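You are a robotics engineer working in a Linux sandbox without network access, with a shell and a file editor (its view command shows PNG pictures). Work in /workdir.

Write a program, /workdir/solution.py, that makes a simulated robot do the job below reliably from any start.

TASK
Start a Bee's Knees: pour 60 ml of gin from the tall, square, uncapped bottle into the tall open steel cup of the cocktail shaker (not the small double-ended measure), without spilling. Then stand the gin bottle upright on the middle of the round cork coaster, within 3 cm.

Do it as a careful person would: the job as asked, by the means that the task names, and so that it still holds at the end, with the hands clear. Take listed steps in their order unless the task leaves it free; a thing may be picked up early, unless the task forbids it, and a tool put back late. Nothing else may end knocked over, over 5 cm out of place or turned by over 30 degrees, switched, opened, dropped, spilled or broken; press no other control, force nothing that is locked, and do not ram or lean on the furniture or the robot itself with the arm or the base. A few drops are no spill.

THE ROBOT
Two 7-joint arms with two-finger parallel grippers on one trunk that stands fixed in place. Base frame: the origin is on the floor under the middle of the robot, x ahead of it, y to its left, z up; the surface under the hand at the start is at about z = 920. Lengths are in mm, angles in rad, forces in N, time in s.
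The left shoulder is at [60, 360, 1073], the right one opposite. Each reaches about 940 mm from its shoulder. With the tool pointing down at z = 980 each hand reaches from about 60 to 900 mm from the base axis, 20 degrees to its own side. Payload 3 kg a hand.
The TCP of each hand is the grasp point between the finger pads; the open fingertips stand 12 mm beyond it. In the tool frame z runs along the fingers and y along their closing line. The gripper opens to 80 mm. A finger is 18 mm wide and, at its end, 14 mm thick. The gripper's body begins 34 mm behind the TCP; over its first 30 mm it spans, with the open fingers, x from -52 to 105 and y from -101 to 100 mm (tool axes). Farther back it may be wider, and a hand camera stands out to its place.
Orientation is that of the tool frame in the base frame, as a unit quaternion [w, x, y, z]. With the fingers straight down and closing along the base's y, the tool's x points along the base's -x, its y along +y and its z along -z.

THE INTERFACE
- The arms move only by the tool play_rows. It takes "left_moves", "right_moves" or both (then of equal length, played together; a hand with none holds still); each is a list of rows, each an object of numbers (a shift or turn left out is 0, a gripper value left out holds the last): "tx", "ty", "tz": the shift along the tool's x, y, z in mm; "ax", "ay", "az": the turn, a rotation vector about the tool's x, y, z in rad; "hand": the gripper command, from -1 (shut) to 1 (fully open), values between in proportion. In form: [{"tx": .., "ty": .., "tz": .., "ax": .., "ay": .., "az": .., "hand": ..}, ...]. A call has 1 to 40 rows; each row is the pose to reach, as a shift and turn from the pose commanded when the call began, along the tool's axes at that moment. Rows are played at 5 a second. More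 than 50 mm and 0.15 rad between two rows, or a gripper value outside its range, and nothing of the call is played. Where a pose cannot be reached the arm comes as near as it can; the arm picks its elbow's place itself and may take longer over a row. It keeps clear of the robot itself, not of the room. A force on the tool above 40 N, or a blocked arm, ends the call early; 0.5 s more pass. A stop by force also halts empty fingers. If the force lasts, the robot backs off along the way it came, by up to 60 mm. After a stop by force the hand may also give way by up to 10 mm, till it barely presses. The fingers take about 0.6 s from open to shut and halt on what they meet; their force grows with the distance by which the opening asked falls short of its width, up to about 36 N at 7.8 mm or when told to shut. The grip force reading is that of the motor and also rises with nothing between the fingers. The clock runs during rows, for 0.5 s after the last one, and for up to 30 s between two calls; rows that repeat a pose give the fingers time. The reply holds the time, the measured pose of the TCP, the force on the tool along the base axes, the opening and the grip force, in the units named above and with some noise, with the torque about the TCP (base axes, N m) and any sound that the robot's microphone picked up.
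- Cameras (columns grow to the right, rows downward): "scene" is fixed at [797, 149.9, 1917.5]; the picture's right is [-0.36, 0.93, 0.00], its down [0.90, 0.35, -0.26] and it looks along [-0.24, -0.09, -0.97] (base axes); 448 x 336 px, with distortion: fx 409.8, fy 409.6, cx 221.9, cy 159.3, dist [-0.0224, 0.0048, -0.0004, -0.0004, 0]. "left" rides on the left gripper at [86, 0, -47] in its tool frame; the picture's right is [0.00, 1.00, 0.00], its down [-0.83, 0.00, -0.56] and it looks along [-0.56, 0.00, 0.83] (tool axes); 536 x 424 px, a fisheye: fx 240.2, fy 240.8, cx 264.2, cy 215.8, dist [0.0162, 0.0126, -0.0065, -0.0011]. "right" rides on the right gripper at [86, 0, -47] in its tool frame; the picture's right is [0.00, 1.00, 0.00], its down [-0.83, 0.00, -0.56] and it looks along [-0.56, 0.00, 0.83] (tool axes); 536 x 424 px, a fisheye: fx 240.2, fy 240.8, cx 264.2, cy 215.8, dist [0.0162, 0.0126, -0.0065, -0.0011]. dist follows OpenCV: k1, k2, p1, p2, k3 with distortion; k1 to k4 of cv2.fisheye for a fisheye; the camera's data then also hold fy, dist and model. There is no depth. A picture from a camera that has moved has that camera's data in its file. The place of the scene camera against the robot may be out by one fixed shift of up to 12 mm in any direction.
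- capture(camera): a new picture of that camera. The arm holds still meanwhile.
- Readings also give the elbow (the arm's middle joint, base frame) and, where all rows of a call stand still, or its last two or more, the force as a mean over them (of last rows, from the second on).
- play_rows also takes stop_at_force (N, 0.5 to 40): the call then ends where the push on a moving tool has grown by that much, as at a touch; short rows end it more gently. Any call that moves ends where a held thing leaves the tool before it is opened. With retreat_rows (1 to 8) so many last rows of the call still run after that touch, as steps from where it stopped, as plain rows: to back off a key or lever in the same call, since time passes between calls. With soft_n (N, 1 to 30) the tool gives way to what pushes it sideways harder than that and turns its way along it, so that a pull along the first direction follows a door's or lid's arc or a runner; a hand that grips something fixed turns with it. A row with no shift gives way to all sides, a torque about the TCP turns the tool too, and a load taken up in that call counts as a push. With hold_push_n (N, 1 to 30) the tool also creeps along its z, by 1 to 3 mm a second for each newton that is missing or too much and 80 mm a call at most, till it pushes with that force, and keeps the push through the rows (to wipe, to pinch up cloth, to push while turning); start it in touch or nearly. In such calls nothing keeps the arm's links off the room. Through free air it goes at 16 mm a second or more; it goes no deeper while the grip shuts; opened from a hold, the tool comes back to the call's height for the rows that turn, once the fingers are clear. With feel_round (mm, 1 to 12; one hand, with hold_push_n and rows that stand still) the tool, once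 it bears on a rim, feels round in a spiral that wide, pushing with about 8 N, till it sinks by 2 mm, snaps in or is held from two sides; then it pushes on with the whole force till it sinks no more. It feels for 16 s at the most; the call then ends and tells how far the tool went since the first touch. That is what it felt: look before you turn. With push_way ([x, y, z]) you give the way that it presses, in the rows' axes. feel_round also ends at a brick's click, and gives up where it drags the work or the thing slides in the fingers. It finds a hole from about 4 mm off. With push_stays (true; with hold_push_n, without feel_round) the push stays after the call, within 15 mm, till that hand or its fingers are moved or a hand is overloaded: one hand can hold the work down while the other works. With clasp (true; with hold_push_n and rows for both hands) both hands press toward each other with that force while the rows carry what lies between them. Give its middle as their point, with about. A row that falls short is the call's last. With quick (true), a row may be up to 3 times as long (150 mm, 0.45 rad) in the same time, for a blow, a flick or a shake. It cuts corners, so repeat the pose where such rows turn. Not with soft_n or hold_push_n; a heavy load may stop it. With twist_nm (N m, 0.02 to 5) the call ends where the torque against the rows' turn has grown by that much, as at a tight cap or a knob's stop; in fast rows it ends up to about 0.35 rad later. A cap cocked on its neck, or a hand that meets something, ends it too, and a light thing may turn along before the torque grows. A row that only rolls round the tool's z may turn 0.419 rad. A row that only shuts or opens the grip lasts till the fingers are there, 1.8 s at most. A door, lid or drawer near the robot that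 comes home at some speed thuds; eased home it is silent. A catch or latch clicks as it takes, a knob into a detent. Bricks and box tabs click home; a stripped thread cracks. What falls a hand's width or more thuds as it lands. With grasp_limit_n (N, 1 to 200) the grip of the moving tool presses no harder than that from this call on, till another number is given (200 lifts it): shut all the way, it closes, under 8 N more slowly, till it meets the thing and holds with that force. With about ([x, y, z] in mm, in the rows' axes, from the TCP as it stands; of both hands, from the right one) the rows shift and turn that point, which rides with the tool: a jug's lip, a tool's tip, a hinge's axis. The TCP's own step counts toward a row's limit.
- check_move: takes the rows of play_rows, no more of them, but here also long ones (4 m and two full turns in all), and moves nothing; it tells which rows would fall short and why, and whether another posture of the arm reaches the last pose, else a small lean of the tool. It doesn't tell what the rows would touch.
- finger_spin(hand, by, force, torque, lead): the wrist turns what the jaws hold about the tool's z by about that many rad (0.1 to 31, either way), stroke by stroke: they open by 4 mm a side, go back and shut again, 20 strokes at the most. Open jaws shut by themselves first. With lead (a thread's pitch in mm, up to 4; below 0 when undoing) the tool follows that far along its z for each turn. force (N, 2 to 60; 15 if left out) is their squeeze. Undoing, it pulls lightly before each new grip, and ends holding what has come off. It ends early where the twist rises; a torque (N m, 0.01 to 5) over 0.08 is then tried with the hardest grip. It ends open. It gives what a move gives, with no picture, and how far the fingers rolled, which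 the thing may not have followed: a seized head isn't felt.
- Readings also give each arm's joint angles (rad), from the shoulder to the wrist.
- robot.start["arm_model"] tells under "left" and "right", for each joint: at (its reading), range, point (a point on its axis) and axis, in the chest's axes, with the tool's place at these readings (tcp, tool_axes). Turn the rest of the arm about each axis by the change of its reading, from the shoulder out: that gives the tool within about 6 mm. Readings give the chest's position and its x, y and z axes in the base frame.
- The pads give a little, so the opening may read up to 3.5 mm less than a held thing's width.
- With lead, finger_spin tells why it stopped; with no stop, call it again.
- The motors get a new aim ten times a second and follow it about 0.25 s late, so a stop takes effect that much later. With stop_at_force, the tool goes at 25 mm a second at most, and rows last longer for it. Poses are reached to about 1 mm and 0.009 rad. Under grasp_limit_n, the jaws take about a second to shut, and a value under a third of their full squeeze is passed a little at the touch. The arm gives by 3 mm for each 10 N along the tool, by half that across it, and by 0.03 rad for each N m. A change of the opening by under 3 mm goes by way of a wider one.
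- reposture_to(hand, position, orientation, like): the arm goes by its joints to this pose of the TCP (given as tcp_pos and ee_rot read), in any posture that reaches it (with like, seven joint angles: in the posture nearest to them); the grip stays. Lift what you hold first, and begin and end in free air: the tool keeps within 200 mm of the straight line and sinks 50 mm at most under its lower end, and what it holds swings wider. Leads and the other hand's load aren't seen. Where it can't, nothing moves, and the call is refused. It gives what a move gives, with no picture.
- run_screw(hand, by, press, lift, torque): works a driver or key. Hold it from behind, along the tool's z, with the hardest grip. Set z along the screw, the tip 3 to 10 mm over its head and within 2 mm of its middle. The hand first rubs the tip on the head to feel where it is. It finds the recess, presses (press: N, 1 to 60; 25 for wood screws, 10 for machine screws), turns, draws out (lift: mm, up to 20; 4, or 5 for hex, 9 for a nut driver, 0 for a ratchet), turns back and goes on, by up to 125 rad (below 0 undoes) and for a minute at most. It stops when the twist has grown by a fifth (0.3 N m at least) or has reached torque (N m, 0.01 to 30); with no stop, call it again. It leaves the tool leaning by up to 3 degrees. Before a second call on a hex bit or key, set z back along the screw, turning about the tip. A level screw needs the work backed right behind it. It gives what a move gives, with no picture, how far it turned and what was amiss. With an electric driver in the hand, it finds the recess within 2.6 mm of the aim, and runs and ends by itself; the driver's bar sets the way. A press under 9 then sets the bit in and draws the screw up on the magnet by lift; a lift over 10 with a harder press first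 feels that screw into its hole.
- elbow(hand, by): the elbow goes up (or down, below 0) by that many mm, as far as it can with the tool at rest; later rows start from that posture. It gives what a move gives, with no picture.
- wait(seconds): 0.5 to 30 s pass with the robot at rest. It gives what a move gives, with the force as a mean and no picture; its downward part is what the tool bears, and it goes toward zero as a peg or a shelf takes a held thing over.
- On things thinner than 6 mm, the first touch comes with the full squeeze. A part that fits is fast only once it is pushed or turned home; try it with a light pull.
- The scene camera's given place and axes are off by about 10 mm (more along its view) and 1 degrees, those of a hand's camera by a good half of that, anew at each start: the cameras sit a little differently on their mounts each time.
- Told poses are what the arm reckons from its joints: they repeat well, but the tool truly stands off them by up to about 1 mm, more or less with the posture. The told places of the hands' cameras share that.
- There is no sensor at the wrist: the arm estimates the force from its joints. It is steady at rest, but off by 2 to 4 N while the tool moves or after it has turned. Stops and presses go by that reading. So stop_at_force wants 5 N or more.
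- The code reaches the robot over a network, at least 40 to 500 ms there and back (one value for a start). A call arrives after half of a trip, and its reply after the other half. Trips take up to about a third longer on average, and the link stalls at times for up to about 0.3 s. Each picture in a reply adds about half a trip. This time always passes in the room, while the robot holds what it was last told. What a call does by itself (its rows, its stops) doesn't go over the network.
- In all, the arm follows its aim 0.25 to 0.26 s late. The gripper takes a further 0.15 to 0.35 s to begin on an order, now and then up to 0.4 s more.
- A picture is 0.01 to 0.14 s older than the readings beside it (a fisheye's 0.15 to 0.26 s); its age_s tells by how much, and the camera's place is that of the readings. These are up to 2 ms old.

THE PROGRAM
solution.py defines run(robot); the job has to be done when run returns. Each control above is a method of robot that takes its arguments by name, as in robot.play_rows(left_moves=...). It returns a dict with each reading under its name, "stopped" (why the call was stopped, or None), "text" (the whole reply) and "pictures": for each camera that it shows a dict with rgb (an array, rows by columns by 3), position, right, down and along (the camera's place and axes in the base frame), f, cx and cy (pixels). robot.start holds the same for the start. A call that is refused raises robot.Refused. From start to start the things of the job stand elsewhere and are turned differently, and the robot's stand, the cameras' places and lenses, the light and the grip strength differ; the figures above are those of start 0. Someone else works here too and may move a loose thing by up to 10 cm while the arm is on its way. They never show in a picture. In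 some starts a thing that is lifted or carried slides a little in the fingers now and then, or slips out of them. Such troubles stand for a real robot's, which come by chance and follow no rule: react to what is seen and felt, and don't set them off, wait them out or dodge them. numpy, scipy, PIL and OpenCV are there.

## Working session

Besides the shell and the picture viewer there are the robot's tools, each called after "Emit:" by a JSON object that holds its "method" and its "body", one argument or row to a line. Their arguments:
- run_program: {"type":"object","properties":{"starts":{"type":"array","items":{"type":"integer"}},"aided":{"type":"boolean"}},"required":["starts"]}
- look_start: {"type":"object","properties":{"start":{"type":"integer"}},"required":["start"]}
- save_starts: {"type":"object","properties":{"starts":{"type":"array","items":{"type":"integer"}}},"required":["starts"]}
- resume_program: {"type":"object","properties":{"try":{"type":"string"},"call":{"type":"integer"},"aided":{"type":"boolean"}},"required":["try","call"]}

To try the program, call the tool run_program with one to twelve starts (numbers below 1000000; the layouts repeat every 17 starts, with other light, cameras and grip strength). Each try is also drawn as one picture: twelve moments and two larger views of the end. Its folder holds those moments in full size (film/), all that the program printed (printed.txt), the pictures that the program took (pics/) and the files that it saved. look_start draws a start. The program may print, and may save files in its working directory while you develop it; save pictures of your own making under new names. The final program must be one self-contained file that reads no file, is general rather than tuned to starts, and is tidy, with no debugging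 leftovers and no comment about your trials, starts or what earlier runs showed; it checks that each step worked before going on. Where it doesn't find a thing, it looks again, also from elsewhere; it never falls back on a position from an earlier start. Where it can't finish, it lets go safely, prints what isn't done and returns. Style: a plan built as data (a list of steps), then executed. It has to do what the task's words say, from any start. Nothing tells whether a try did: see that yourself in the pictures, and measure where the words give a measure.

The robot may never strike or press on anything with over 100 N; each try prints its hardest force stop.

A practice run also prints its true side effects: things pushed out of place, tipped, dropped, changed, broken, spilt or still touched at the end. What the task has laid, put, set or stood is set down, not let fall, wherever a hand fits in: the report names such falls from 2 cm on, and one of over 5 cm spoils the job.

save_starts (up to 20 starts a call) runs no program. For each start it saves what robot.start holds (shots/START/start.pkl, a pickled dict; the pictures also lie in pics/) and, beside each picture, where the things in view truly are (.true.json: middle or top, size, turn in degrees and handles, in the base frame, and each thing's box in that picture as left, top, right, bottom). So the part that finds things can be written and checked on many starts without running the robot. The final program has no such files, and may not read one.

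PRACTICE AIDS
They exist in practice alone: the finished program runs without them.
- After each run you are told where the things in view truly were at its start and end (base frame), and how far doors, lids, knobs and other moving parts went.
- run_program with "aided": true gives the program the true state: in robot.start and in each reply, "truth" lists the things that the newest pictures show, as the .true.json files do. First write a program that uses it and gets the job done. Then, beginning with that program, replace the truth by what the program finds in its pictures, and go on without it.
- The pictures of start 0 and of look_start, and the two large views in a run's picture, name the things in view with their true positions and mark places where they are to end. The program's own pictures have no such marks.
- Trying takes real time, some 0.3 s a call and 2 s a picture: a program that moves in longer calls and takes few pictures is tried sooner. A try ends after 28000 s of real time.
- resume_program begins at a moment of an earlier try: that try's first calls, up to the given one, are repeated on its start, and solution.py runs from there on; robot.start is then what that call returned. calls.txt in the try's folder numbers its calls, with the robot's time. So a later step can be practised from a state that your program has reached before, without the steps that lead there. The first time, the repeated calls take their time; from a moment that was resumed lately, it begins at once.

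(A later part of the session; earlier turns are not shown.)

View /workdir/pics/b.png

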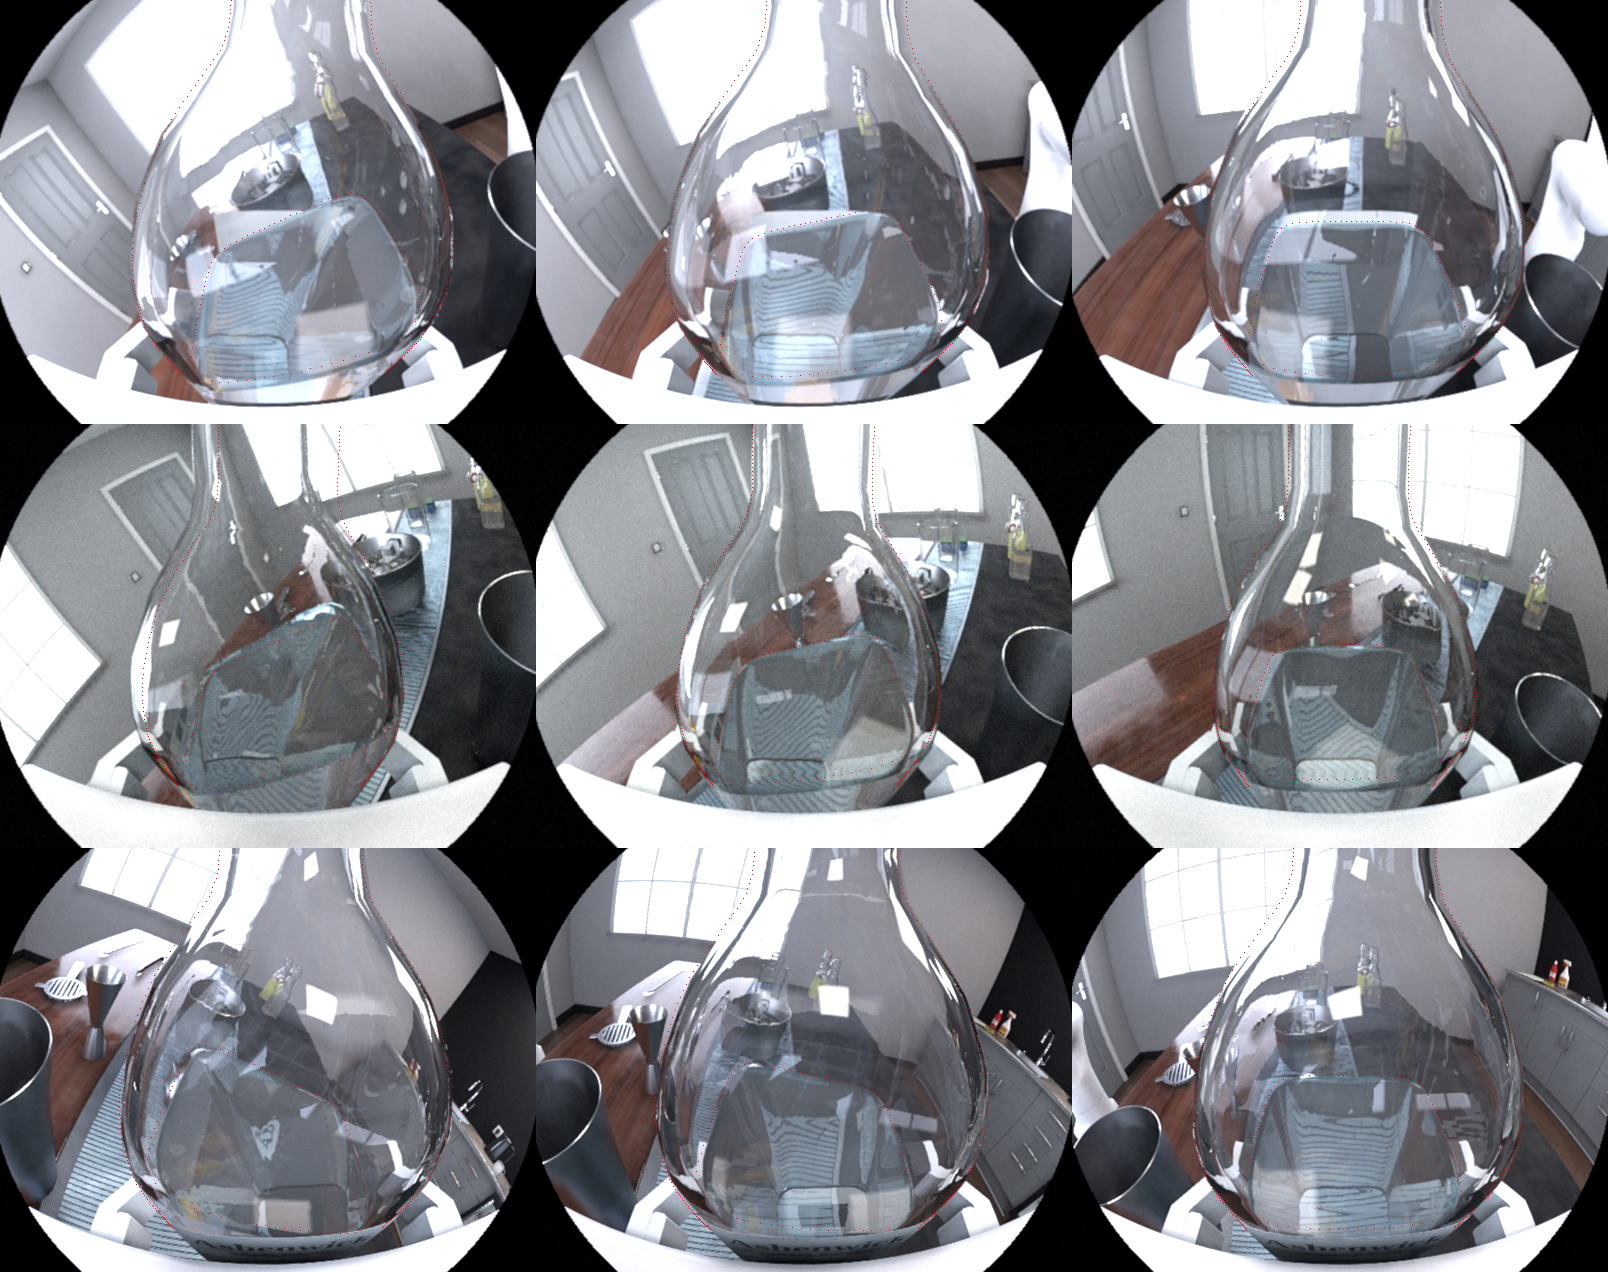

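```bash
cd /workdir; ls . src dev runs; wc -l src/*; cat src/a_head.py src/b_arm.py
```

```text
.:
dev
list_truth.py
pics
runs
shots
solution.py
src
start0

dev:
base.py
cache_008_start35.pkl
cache_009_start34.pkl
cache_009_start36.pkl
cache_009_start37.pkl
cache_009_start38.pkl
cache_009_start39.pkl
cache_009_start40.pkl
cache_009_start41.pkl
cache_009_start42.pkl
cache_009_start43.pkl
cache_009_start44.pkl
cache_009_start45.pkl
cache_009_start46.pkl
e1.py
e2.py
e3.py
e4.py
e5.py
env.py
inhand.py
lg.py
mk.sh
mont.py
old
rings.pkl
rings2.pkl
shim.py
sl.py
t1.py
t10.py
t11.py
t12.py
t13.py
t14.py
t15.py
t16.py
t17.py
t18.py
t19.py
t2.py
t20.py
t21.py
t22.py
t23.py
t24.py
t3.py
t4.py
t5.py
t6.py
t7.py
t8.py
t9.py
vis.py

runs:
002_start7
003_start16
004_start13
005_start17
005_start18
005_start19
005_start20
005_start21
005_start23
005_start25
005_start27
006_start11
006_start14
006_start5
006_start7
008_start35
009_start34
009_start36
009_start37
009_start38
009_start39
009_start40
009_start41
009_start42
009_start43
009_start44
009_start45
009_start46

src:
a_head.py
b_arm.py
c1_view.py
c2_shape.py
c3_find.py
c4_held.py
d_hand.py
   74 src/a_head.py
  369 src/b_arm.py
  258 src/c1_view.py
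   38 src/c2_shape.py
   96 src/c3_find.py
   51 src/c4_held.py
  106 src/d_hand.py
  992 total
"""Pour 60 ml of gin into the shaker's cup, then stand the bottle on the coaster.

The hand cameras survey the bar and are calibrated on the way. One hand takes the square
bottle from the side and pours in portions by rolling its wrist. After each portion the
bottle is stood up and the amount is read from the fall of the level in it.
Lengths are in mm, angles in rad, volumes in ml, and places in the base frame.
"""
import itertools
from dataclasses import dataclass
from functools import partial

import cv2
import numpy as np
from scipy import fft, interpolate, ndimage, optimize
from scipy.spatial.transform import Rotation

COUNTER_Z = 920.0
WANTED_ML = 60.0

BOTTLE_HEIGHT = 304.0
BOTTLE_HALF = 38.0
WALL = 3.3              # the glass's thickness
CUP_HEIGHT, CUP_RADIUS, CUP_FOOT_RADIUS = 150.0, 42.5, 30.0
COASTER_HEIGHT, COASTER_RADIUS = 6.0, 50.0

GRIP_HEIGHT = 140.0     # of the TCP over the bottle's foot
GRIP_SHORT = 9.0        # of the bottle's axis, so that the gripper's body stays off the glass
STAND_OFF = 65.0        # how far the hand backs away from its grip to be clear
HOVER_LIFT = 230.0      # how far it then rises to be clear of the bottle's top
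CARRY_LIFT = 200.0      # of the bottle's foot over the counter
NECK_HEIGHT = 271.0     # where the bottle is taken to be turned or shifted
NECK_DIP = np.radians(25.0)
LIP_OVER_RIM = 38.0
POUR_TILT = np.radians(85.0)

UP = np.array([0.0, 0.0, 1.0])


class Trouble(Exception):
    """A step did not work."""


# ---------------------------------------------------------------- geometry

def turn(rotvec):
    return Rotation.from_rotvec(rotvec).as_matrix()


def rotvec_of(matrix):
    return Rotation.from_matrix(matrix).as_rotvec()


def way(heading):
    """The level unit vector(s) of this heading."""
    heading = np.asarray(heading, float)
    return np.stack([np.cos(heading), np.sin(heading), np.zeros_like(heading)], -1)


def level_tool(heading):
    """Tool axes with the fingers level along this heading and the camera on top."""
    along = way(heading)
    up = np.broadcast_to(UP, along.shape)
    return np.stack([up, np.cross(along, up), along], -1)


def over(xy, height):
    """The point at this height over the counter."""
    return np.array([xy[0], xy[1], COUNTER_Z + height])


def norm(vectors):
    return np.linalg.norm(vectors, axis=-1)


# ---------------------------------------------------------------- the arm's model

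# Balls that cover the links, as (link, x, y, z, radius) from the shoulder with all joints
# at zero; y counts toward the robot's middle.
LINK_BALLS = np.array([
    (2, 0, 0, 110, 62), (2, 0, 0, 200, 62), (3, 40, 40, 270, 58), (3, 82, 55, 316, 58),
    (4, 82, -55, 316, 58), (4, 25, -30, 375, 60), (5, 0, 0, 440, 60), (5, 0, 20, 500, 58),
    (5, 0, 72, 570, 40), (5, 0, 85, 635, 42), (5, 0, 80, 700, 54), (6, 0, 5, 700, 50),
    (6, -88, 0, 660, 50), (6, -88, 0, 720, 48), (6, -88, 0, 780, 46)], float)
# Balls that cover the gripper with its camera, as (x, y, z, radius) in the tool frame.
HAND_BALLS = np.array([
    (-5, -68, -62, 42), (-5, 68, -62, 42), (-10, -22, -65, 43), (-10, 22, -65, 43),
    (86, 0, -52, 25), (55, 0, -110, 35), (0, -52, -8, 20), (0, 52, -8, 20)], float)
# Balls that cover the held bottle, likewise.
BOTTLE_BALLS = np.array(
    [(height - GRIP_HEIGHT, 0, GRIP_SHORT, radius)
     for height, radius in [(60, 46), (110, 46), (160, 46), (200, 42), (250, 18), (290, 15)]]
    + [(12 - GRIP_HEIGHT, y, GRIP_SHORT + z, 14) for y in (-26, 26) for z in (-26, 26)])
STRETCHED_ELBOW = 0.47
WRIST_BEHIND = 207.0


def axis_turns(axis, angles):
    """Rotation matrices about one unit axis, by many angles."""
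    cross = np.cross(np.eye(3), axis)
    angles = angles[:, None, None]
    return np.eye(3) + np.sin(angles) * cross + (1 - np.cos(angles)) * (cross @ cross)


class ArmModel:
    """Kinematics and shape of one arm. Postures come as arrays of n by 7 angles."""

    def __init__(self, model, chest):
        self.points = np.array(model["point"]) + chest
        self.axes = np.array(model["axis"]) / norm(model["axis"])[:, None]
        self.tcp = np.array(model["tcp"]) + chest
        self.tool = Rotation.from_matrix(np.array(model["tool_axes"]).T).as_matrix()
        tcp, tool, points, axes, _ = self.forward(-np.array([model["at"]]))
        self.tcp, self.tool, self.points, self.axes = tcp[0], tool[0], points[0], axes[0]
        self.low, self.high = np.array(model["range"]).T
        self.low[3] = STRETCHED_ELBOW
        self.shoulder = self.points[0]
        self.side = np.sign(self.shoulder[1])
        self.link_balls = self.shoulder + LINK_BALLS[:, 1:4] * [1, -self.side, 1]

    def forward(self, q):
        """The TCP, the tool's axes, the joints' points and axes, and the links' motions."""
        spin, shift = np.tile(np.eye(3), (len(q), 1, 1)), np.zeros((len(q), 3))
        points, axes, links = [], [], []
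        for point, axis, angles in zip(self.points, self.axes, q.T):
            points.append(spin @ point + shift)
            axes.append(spin @ axis)
            spin = spin @ axis_turns(axis, angles)
            shift = points[-1] - spin @ point
            links.append((spin, shift))
        return (spin @ self.tcp + shift, spin @ self.tool,
                np.stack(points, 1), np.stack(axes, 1), links)

    def pose(self, q):
        tcp, tool, *_ = self.forward(np.array([q]))
        return tcp[0], tool[0]

    def _converge(self, q, residual, rounds):
        """Damped least squares on residual(tcp, tool), which gives errors and their rows."""
        q = q.copy()
        live = np.arange(len(q))
        for _ in range(rounds):
            if not len(live):
                break
            tcp, tool, points, axes, _ = self.forward(q[live])
            error, rows = residual(tcp, tool, live)
            jacobian = np.concatenate([np.cross(axes, tcp[:, None] - points) / 300, axes], 2)
            off = norm(error) > 3e-4
            live, error, jacobian = live[off], error[off], jacobian[off][:, :, rows]
            gram = jacobian.transpose(0, 2, 1) @ jacobian + 1e-3 * np.eye(len(rows))
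            step = (jacobian @ np.linalg.solve(gram, error[..., None]))[..., 0]
            step /= np.maximum(1, np.abs(step).max(1, initial=0) / 0.4)[:, None]
            q[live] = np.clip(q[live] + step, self.low + 0.03, self.high - 0.03)
        return q, ~np.isin(np.arange(len(q)), live)

    def solve(self, q, tcps, tools, rounds=12):
        """The postures nearest to q that reach these poses, and which of them do."""
        def residual(tcp, tool, live):
            twist = rotvec_of(tools[live] @ tool.transpose(0, 2, 1))
            return np.hstack([(tcps[live] - tcp) / 300, twist]), [0, 1, 2, 3, 4, 5]
        return self._converge(q, residual, rounds)

    def hold_upright(self, q, heights):
        """The postures nearest to q with the camera on top and the TCP at these heights."""
        def residual(tcp, tool, live):
            lean = np.cross(tool[:, :, 0], UP)
            lean *= (np.arccos(np.clip(tool[:, 2, 0], -1, 1)) / (norm(lean) + 1e-9))[:, None]
            return np.column_stack([(heights[live] - tcp[:, 2]) / 300, lean[:, :2]]), [2, 3, 4]
        return self._converge(q, residual, 20)

    def balls(self, q, loaded):
        """Middles and radii of the balls that cover the arm, the hand and its load."""
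        tcp, tool, _, _, links = self.forward(q)
        middles = [links[int(link) - 1][0] @ ball + links[int(link) - 1][1]
                   for link, ball in zip(LINK_BALLS[:, 0], self.link_balls)]
        riding = np.vstack([HAND_BALLS, BOTTLE_BALLS]) if loaded else HAND_BALLS
        middles += [tcp + tool @ ball[:3] for ball in riding]
        return np.stack(middles, 1), np.r_[LINK_BALLS[:, 4], riding[:, 3]]

    def joint_room(self, q):
        return np.minimum(q - self.low, self.high - q).min(1)


# ---------------------------------------------------------------- planning

ALL_HEADINGS = np.radians(np.arange(-180, 180, 12))
MAST = (-160.0, 0.0, 40.0, 2000.0)
FIRST_WRIST_BALL, FIRST_HAND_BALL = 8, len(LINK_BALLS)
FIRST_BOTTLE_BALL = len(LINK_BALLS) + len(HAND_BALLS)


def post_gaps(middles, radii, posts):
    """The least gap of each posture's balls to upright posts (x, y, radius, top z)."""
    posts = np.reshape(posts, (-1, 4))
    aside = np.hypot(middles[..., 0, None] - posts[:, 0],
                     middles[..., 1, None] - posts[:, 1]) - posts[:, 2]
    above = middles[..., 2, None] - posts[:, 3]
    gaps = np.hypot(np.maximum(aside, 0), np.maximum(above, 0)) - radii[:, None]
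    return gaps.min((1, 2), initial=1e3)


def ball_gaps(middles, radii, other_middles, other_radii):
    gaps = norm(middles[:, :, None] - other_middles[:, None]) - other_radii
    return (gaps.min(2) - radii).min(1)


@dataclass
class Stations:
    """Ways to do one piece of work, each with the postures that belong to it."""
    heading: np.ndarray
    roll: np.ndarray        # the sense in which the wrist turns to pour
    at: np.ndarray
    lifted: np.ndarray      # with the bottle, over the place
    back: np.ndarray        # without it, backed off
    hover: np.ndarray       # over that
    cost: np.ndarray

    def __getitem__(self, index):
        return Stations(**{name: value[index] for name, value in vars(self).items()})

    def __len__(self):
        return len(self.cost)


class Planner:
    """Plans one arm's postures among the things on the counter and the resting arm."""

    def __init__(self, arm, other, other_q, clutter, cup):
        self.arm, self.clutter, self.cup = arm, list(clutter), cup
        self.other = other.balls(np.array([other_q]), False)
        self.body = [MAST, (*other.shoulder[:2], 120.0, other.shoulder[2] + 70)]
        self.column = (*arm.shoulder[:2], 105.0, arm.shoulder[2] + 60)
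        self.random = np.random.default_rng(0)

    def gap(self, q, loaded, posts=(), arm_posts=(), pouring=False):
        """Free room round each posture; arm_posts count for the links alone."""
        middles, radii = self.arm.balls(q, loaded)

        def part(start, stop):
            return middles[:, start:stop], radii[start:stop]

        things = np.minimum.reduce([
            post_gaps(middles, radii, self.clutter + list(posts)),
            post_gaps(*part(0, FIRST_HAND_BALL if pouring else None), cup_post(self.cup)),
            post_gaps(*part(0, FIRST_HAND_BALL), arm_posts),
            (middles[..., 2] - radii)[:, :FIRST_BOTTLE_BALL].min(1) - COUNTER_Z - 20])
        robot = np.minimum.reduce([
            post_gaps(middles, radii, self.body),
            post_gaps(*part(FIRST_WRIST_BALL, None), self.column),
            ball_gaps(*part(FIRST_WRIST_BALL, FIRST_HAND_BALL), *part(0, 2)),
            ball_gaps(*part(FIRST_HAND_BALL, None), *part(0, FIRST_WRIST_BALL)) - 25,
            ball_gaps(middles, radii, self.other[0][:, ::2], self.other[1][::2]) - 40])
        return np.minimum(things, 2 * robot + 10)

    def _postures(self, tcps, tools, tries):
        """Distinct postures that reach these poses, with the index of the pose of each."""
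        index = np.repeat(np.arange(len(tcps)), tries)
        wrists = norm(tcps - WRIST_BEHIND * tools[:, :, 2] - self.arm.shoulder)
        index = index[wrists[index] < 810]
        seeds = self.random.uniform(self.arm.low, self.arm.high, (len(index), 7))
        q, good = self.arm.solve(seeds, tcps[index], tools[index], 45)
        q, index = q[good], index[good]
        _, first = np.unique(np.column_stack([index, np.round(q / 0.15)]), axis=0,
                             return_index=True)
        return q[first], index[first]

    def _cost(self, q, **gap_arguments):
        """How tight each posture is: 0 with room to spare, infinite with too little."""
        gap, room = self.gap(q, **gap_arguments), self.arm.joint_room(q)
        cost = 8 * np.clip(1 - gap / 45, 0, None) ** 2 + 6 * np.clip(1 - room / 0.3, 0, None) ** 2
        return np.where((gap > 6) & (room > 0.06), cost, np.inf)

    def _slide(self, q, shifts, spin=0.0, **gap_arguments):
        """Follows shifts of the tool and a spin about the vertical: last postures and cost."""
        tcps, tools, *_ = self.arm.forward(q)
        cost = self._cost(q, **gap_arguments)
        for count, shift in enumerate(shifts, 1):
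            onward, good = self.arm.solve(q, tcps + shift,
                                          turn(UP * spin * count / len(shifts)) @ tools)
            good &= np.abs(onward - q).max(1) < 0.45
            q = onward
            cost = np.where(good, np.maximum(cost, self._cost(q, **gap_arguments)), np.inf)
        return q, cost

    def _lift(self, q, rise, **gap_arguments):
        """Follows a lift, which curves toward the shoulder where the arm is stretched."""
        tcps, tools, *_ = self.arm.forward(q)
        inward = (self.arm.shoulder - tcps + WRIST_BEHIND * tools[:, :, 2]) * [1, 1, 0]
        reach = np.sqrt(660 ** 2 - (tcps[:, 2] + rise + 88 - self.arm.shoulder[2]) ** 2)
        inward *= np.clip(1 - reach / norm(inward), 0, None)[:, None]
        shifts = [share * rise * UP + share ** 2 * inward for share in (0.2, 0.4, 0.6, 0.8, 1)]
        return self._slide(q, shifts, **gap_arguments)

    def _withdraw(self, q, headings, xy, rise):
        """Follows the empty hand back from the bottle and up: both postures and the cost."""
        back, cost = self._slide(q, [-share * STAND_OFF * way(headings) for share in (0.5, 1)],
                                 loaded=False, arm_posts=bottle_posts(xy))
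        hover, cost_up = self._lift(back, rise, loaded=False, arm_posts=bottle_posts(xy))
        aside = ((self.arm.forward(hover)[0] - over(xy, 0)) * way(headings)).sum(1)
        return back, hover, np.where(aside < 2 - STAND_OFF, np.maximum(cost, cost_up), np.inf)

    @staticmethod
    def _rank(**fields):
        stations = Stations(**fields)
        return stations[np.argsort(stations.cost)[:min(400, np.isfinite(stations.cost).sum())]]

    def stands(self, xy, floor, headings=ALL_HEADINGS):
        """Ways to take up, or set down, the bottle with its foot at this place and height."""
        tcps = over(xy, floor + GRIP_HEIGHT) - GRIP_SHORT * way(headings)
        q, index = self._postures(tcps, level_tool(headings), min(150, 750 // len(headings)))
        headings = headings[index]
        lifted, cost = self._lift(q, CARRY_LIFT - floor, loaded=True)
        back, hover, cost_back = self._withdraw(q, headings, xy, HOVER_LIFT)
        return self._rank(heading=headings, roll=0 * headings, at=q, lifted=lifted, back=back,
                          hover=hover, cost=np.maximum(cost, cost_back))

    def pours(self, can_stand):
        """Ways to hold the bottle beside the cup so that a roll of the wrist pours into it."""
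        headings = np.tile(ALL_HEADINGS, 2)
        rolls = np.repeat([-1.0, 1.0], len(ALL_HEADINGS))
        tcps = np.array([pour_place(self.cup, heading, roll, GRIP_HEIGHT, GRIP_SHORT)
                         for heading, roll in zip(headings, rolls)])
        q, index = self._postures(tcps, level_tool(headings), 24)
        lifted, cost = self._lift(q, COUNTER_Z + GRIP_HEIGHT + CARRY_LIFT - tcps[0, 2],
                                  loaded=True)
        for tilt in np.radians([25, 45, 65, 89]):
            rolled = q + np.outer(rolls[index] * tilt, self.wrist_roll())
            cost = np.maximum(cost, self._cost(rolled, loaded=True, pouring=True))
        cost += np.array([0 if can_stand(tcp[:2]) else 8 for tcp in tcps])[index]
        return self._rank(heading=headings[index], roll=rolls[index], at=q, lifted=lifted,
                          back=q, hover=lifted, cost=cost)

    def shunts(self, xy, floor, goal, spin):
        """Ways to take the bottle by its neck and, just off the counter, shift and spin it."""
        tcps = np.tile(over(xy, floor + NECK_HEIGHT), (len(ALL_HEADINGS), 1))
        q, index = self._postures(tcps, level_tool(ALL_HEADINGS) @ turn([0, -NECK_DIP, 0]), 10)
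        headings = ALL_HEADINGS[index]
        rise = GRIP_HEIGHT + HOVER_LIFT - NECK_HEIGHT
        back, hover, cost_in = self._withdraw(q, headings, xy, rise)
        shifts = np.outer(np.arange(1, 7) / 6, over(goal, 0) - over(xy, 0))
        end, cost = self._slide(q, shifts, spin, loaded=False)
        *_, cost_out = self._withdraw(end, headings + spin, goal, rise)
        return self._rank(heading=headings, roll=0 * headings, at=q, lifted=end, back=back,
                          hover=hover, cost=np.maximum.reduce([cost_in, cost, cost_out]))

    def wrist_roll(self):
        """The change of the joints that rolls the tool by one rad about its z."""
        return np.r_[np.zeros(6), np.sign(self.arm.axes[6] @ self.arm.tool[:, 2])]

    def carry(self, start, goal):
        """Postures from start to goal that keep the bottle upright and high, or None."""
        count = int(np.abs(goal - start).max() / 0.06) + 2
        heights = np.linspace(self.arm.pose(start)[0][2], self.arm.pose(goal)[0][2], count)
        path, good = self.arm.hold_upright(np.linspace(start, goal, count), heights)
        if not good.all() or np.abs(np.diff(path, axis=0)).max() > 0.25:
            return None
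        return path if self.gap(path, True).min() > 4 else None

    def chain(self, legs):
        """The cheapest stations, one of each leg, that carries can join, and their cost."""
        if not all(len(leg) for leg in legs):
            return None, np.inf
        links = [0.25 * norm(a.lifted[:, None] - b.lifted) ** 2 for a, b in zip(legs, legs[1:])]
        for _ in range(60):
            total, came_from = legs[0].cost, []
            for link, leg in zip(links, legs[1:]):
                came_from.append((total[:, None] + link).argmin(0))
                total = (total[:, None] + link).min(0) + leg.cost
            if not np.isfinite(total.min()):
                break
            picks = [total.argmin()]
            for earlier in reversed(came_from):
                picks.insert(0, earlier[picks[0]])
            chosen = [leg[pick] for leg, pick in zip(legs, picks)]
            broken = [k for k in range(len(links))
                      if self.carry(chosen[k].lifted, chosen[k + 1].lifted) is None]
            if not broken:
                return chosen, total.min()
            for k in broken:
                alike = [norm(legs[j].lifted - chosen[j].lifted) < 0.5 for j in (k, k + 1)]
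                links[k][np.ix_(*alike)] = np.inf
        return None, np.inf

    def travel(self, start, goal, posts):
        """Postures from start to goal for the empty hand, well off everything, or None."""
        ends = np.array([start, goal])
        end_gaps = self.gap(ends, False, posts)

        def line(a, b):
            return np.linspace(a, b, int(np.abs(b - a).max() / 0.05) + 2)

        def free(a, b):
            path = line(a, b)
            from_ends = np.abs(path[:, None] - ends).max(2)
            wanted = np.minimum(45, (0.8 * end_gaps - 2 + 30 * from_ends).min(1))
            return (self.gap(path, False, posts) >= wanted).all()

        trees = [[(start, None)], [(goal, None)]]
        corners = [start, goal] if free(start, goal) else None
        for attempt in range(1500):
            if corners:
                break
            grown, facing = trees[attempt % 2], trees[1 - attempt % 2]
            aim = self.random.uniform(self.arm.low + 0.1, self.arm.high - 0.1)
            near = min(grown, key=lambda node: norm(node[0] - aim))
            new = near[0] + (aim - near[0]) * min(1, 0.8 / norm(aim - near[0]))
            if not free(near[0], new):
                continue
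            grown.append((new, near))
            mate = min(facing, key=lambda node: norm(node[0] - new))
            if free(new, mate[0]):
                halves = [list(lineage(grown[-1])), list(lineage(mate))]
                corners = halves[attempt % 2][::-1] + halves[1 - attempt % 2]
        if not corners:
            return None
        route, here = [start], 0
        while here < len(corners) - 1:
            here = next(k for k in range(len(corners) - 1, here, -1)
                        if k == here + 1 or free(corners[here], corners[k]))
            route.append(corners[here])
        return np.vstack([line(a, b) for a, b in zip(route, route[1:])])


def lineage(node):
    while node:
        yield node[0]
        node = node[1]


def cup_post(xy):
    return (xy[0], xy[1], CUP_RADIUS, COUNTER_Z + CUP_HEIGHT)


def bottle_posts(xy):
    return [(xy[0], xy[1], 48.0, COUNTER_Z + 235), (xy[0], xy[1], 18.0, COUNTER_Z + BOTTLE_HEIGHT)]


def pour_place(cup, heading, roll, grip_height, mouth_ahead):
    """Where the TCP stands so that the tilted bottle's lip is over the cup."""
    tool = level_tool(heading) @ turn([0, 0, roll * POUR_TILT])
    lip = np.array([BOTTLE_HEIGHT - grip_height + 6, roll * 12.0, mouth_ahead])
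    return over(cup, CUP_HEIGHT + LIP_OVER_RIM) - tool @ lip
```

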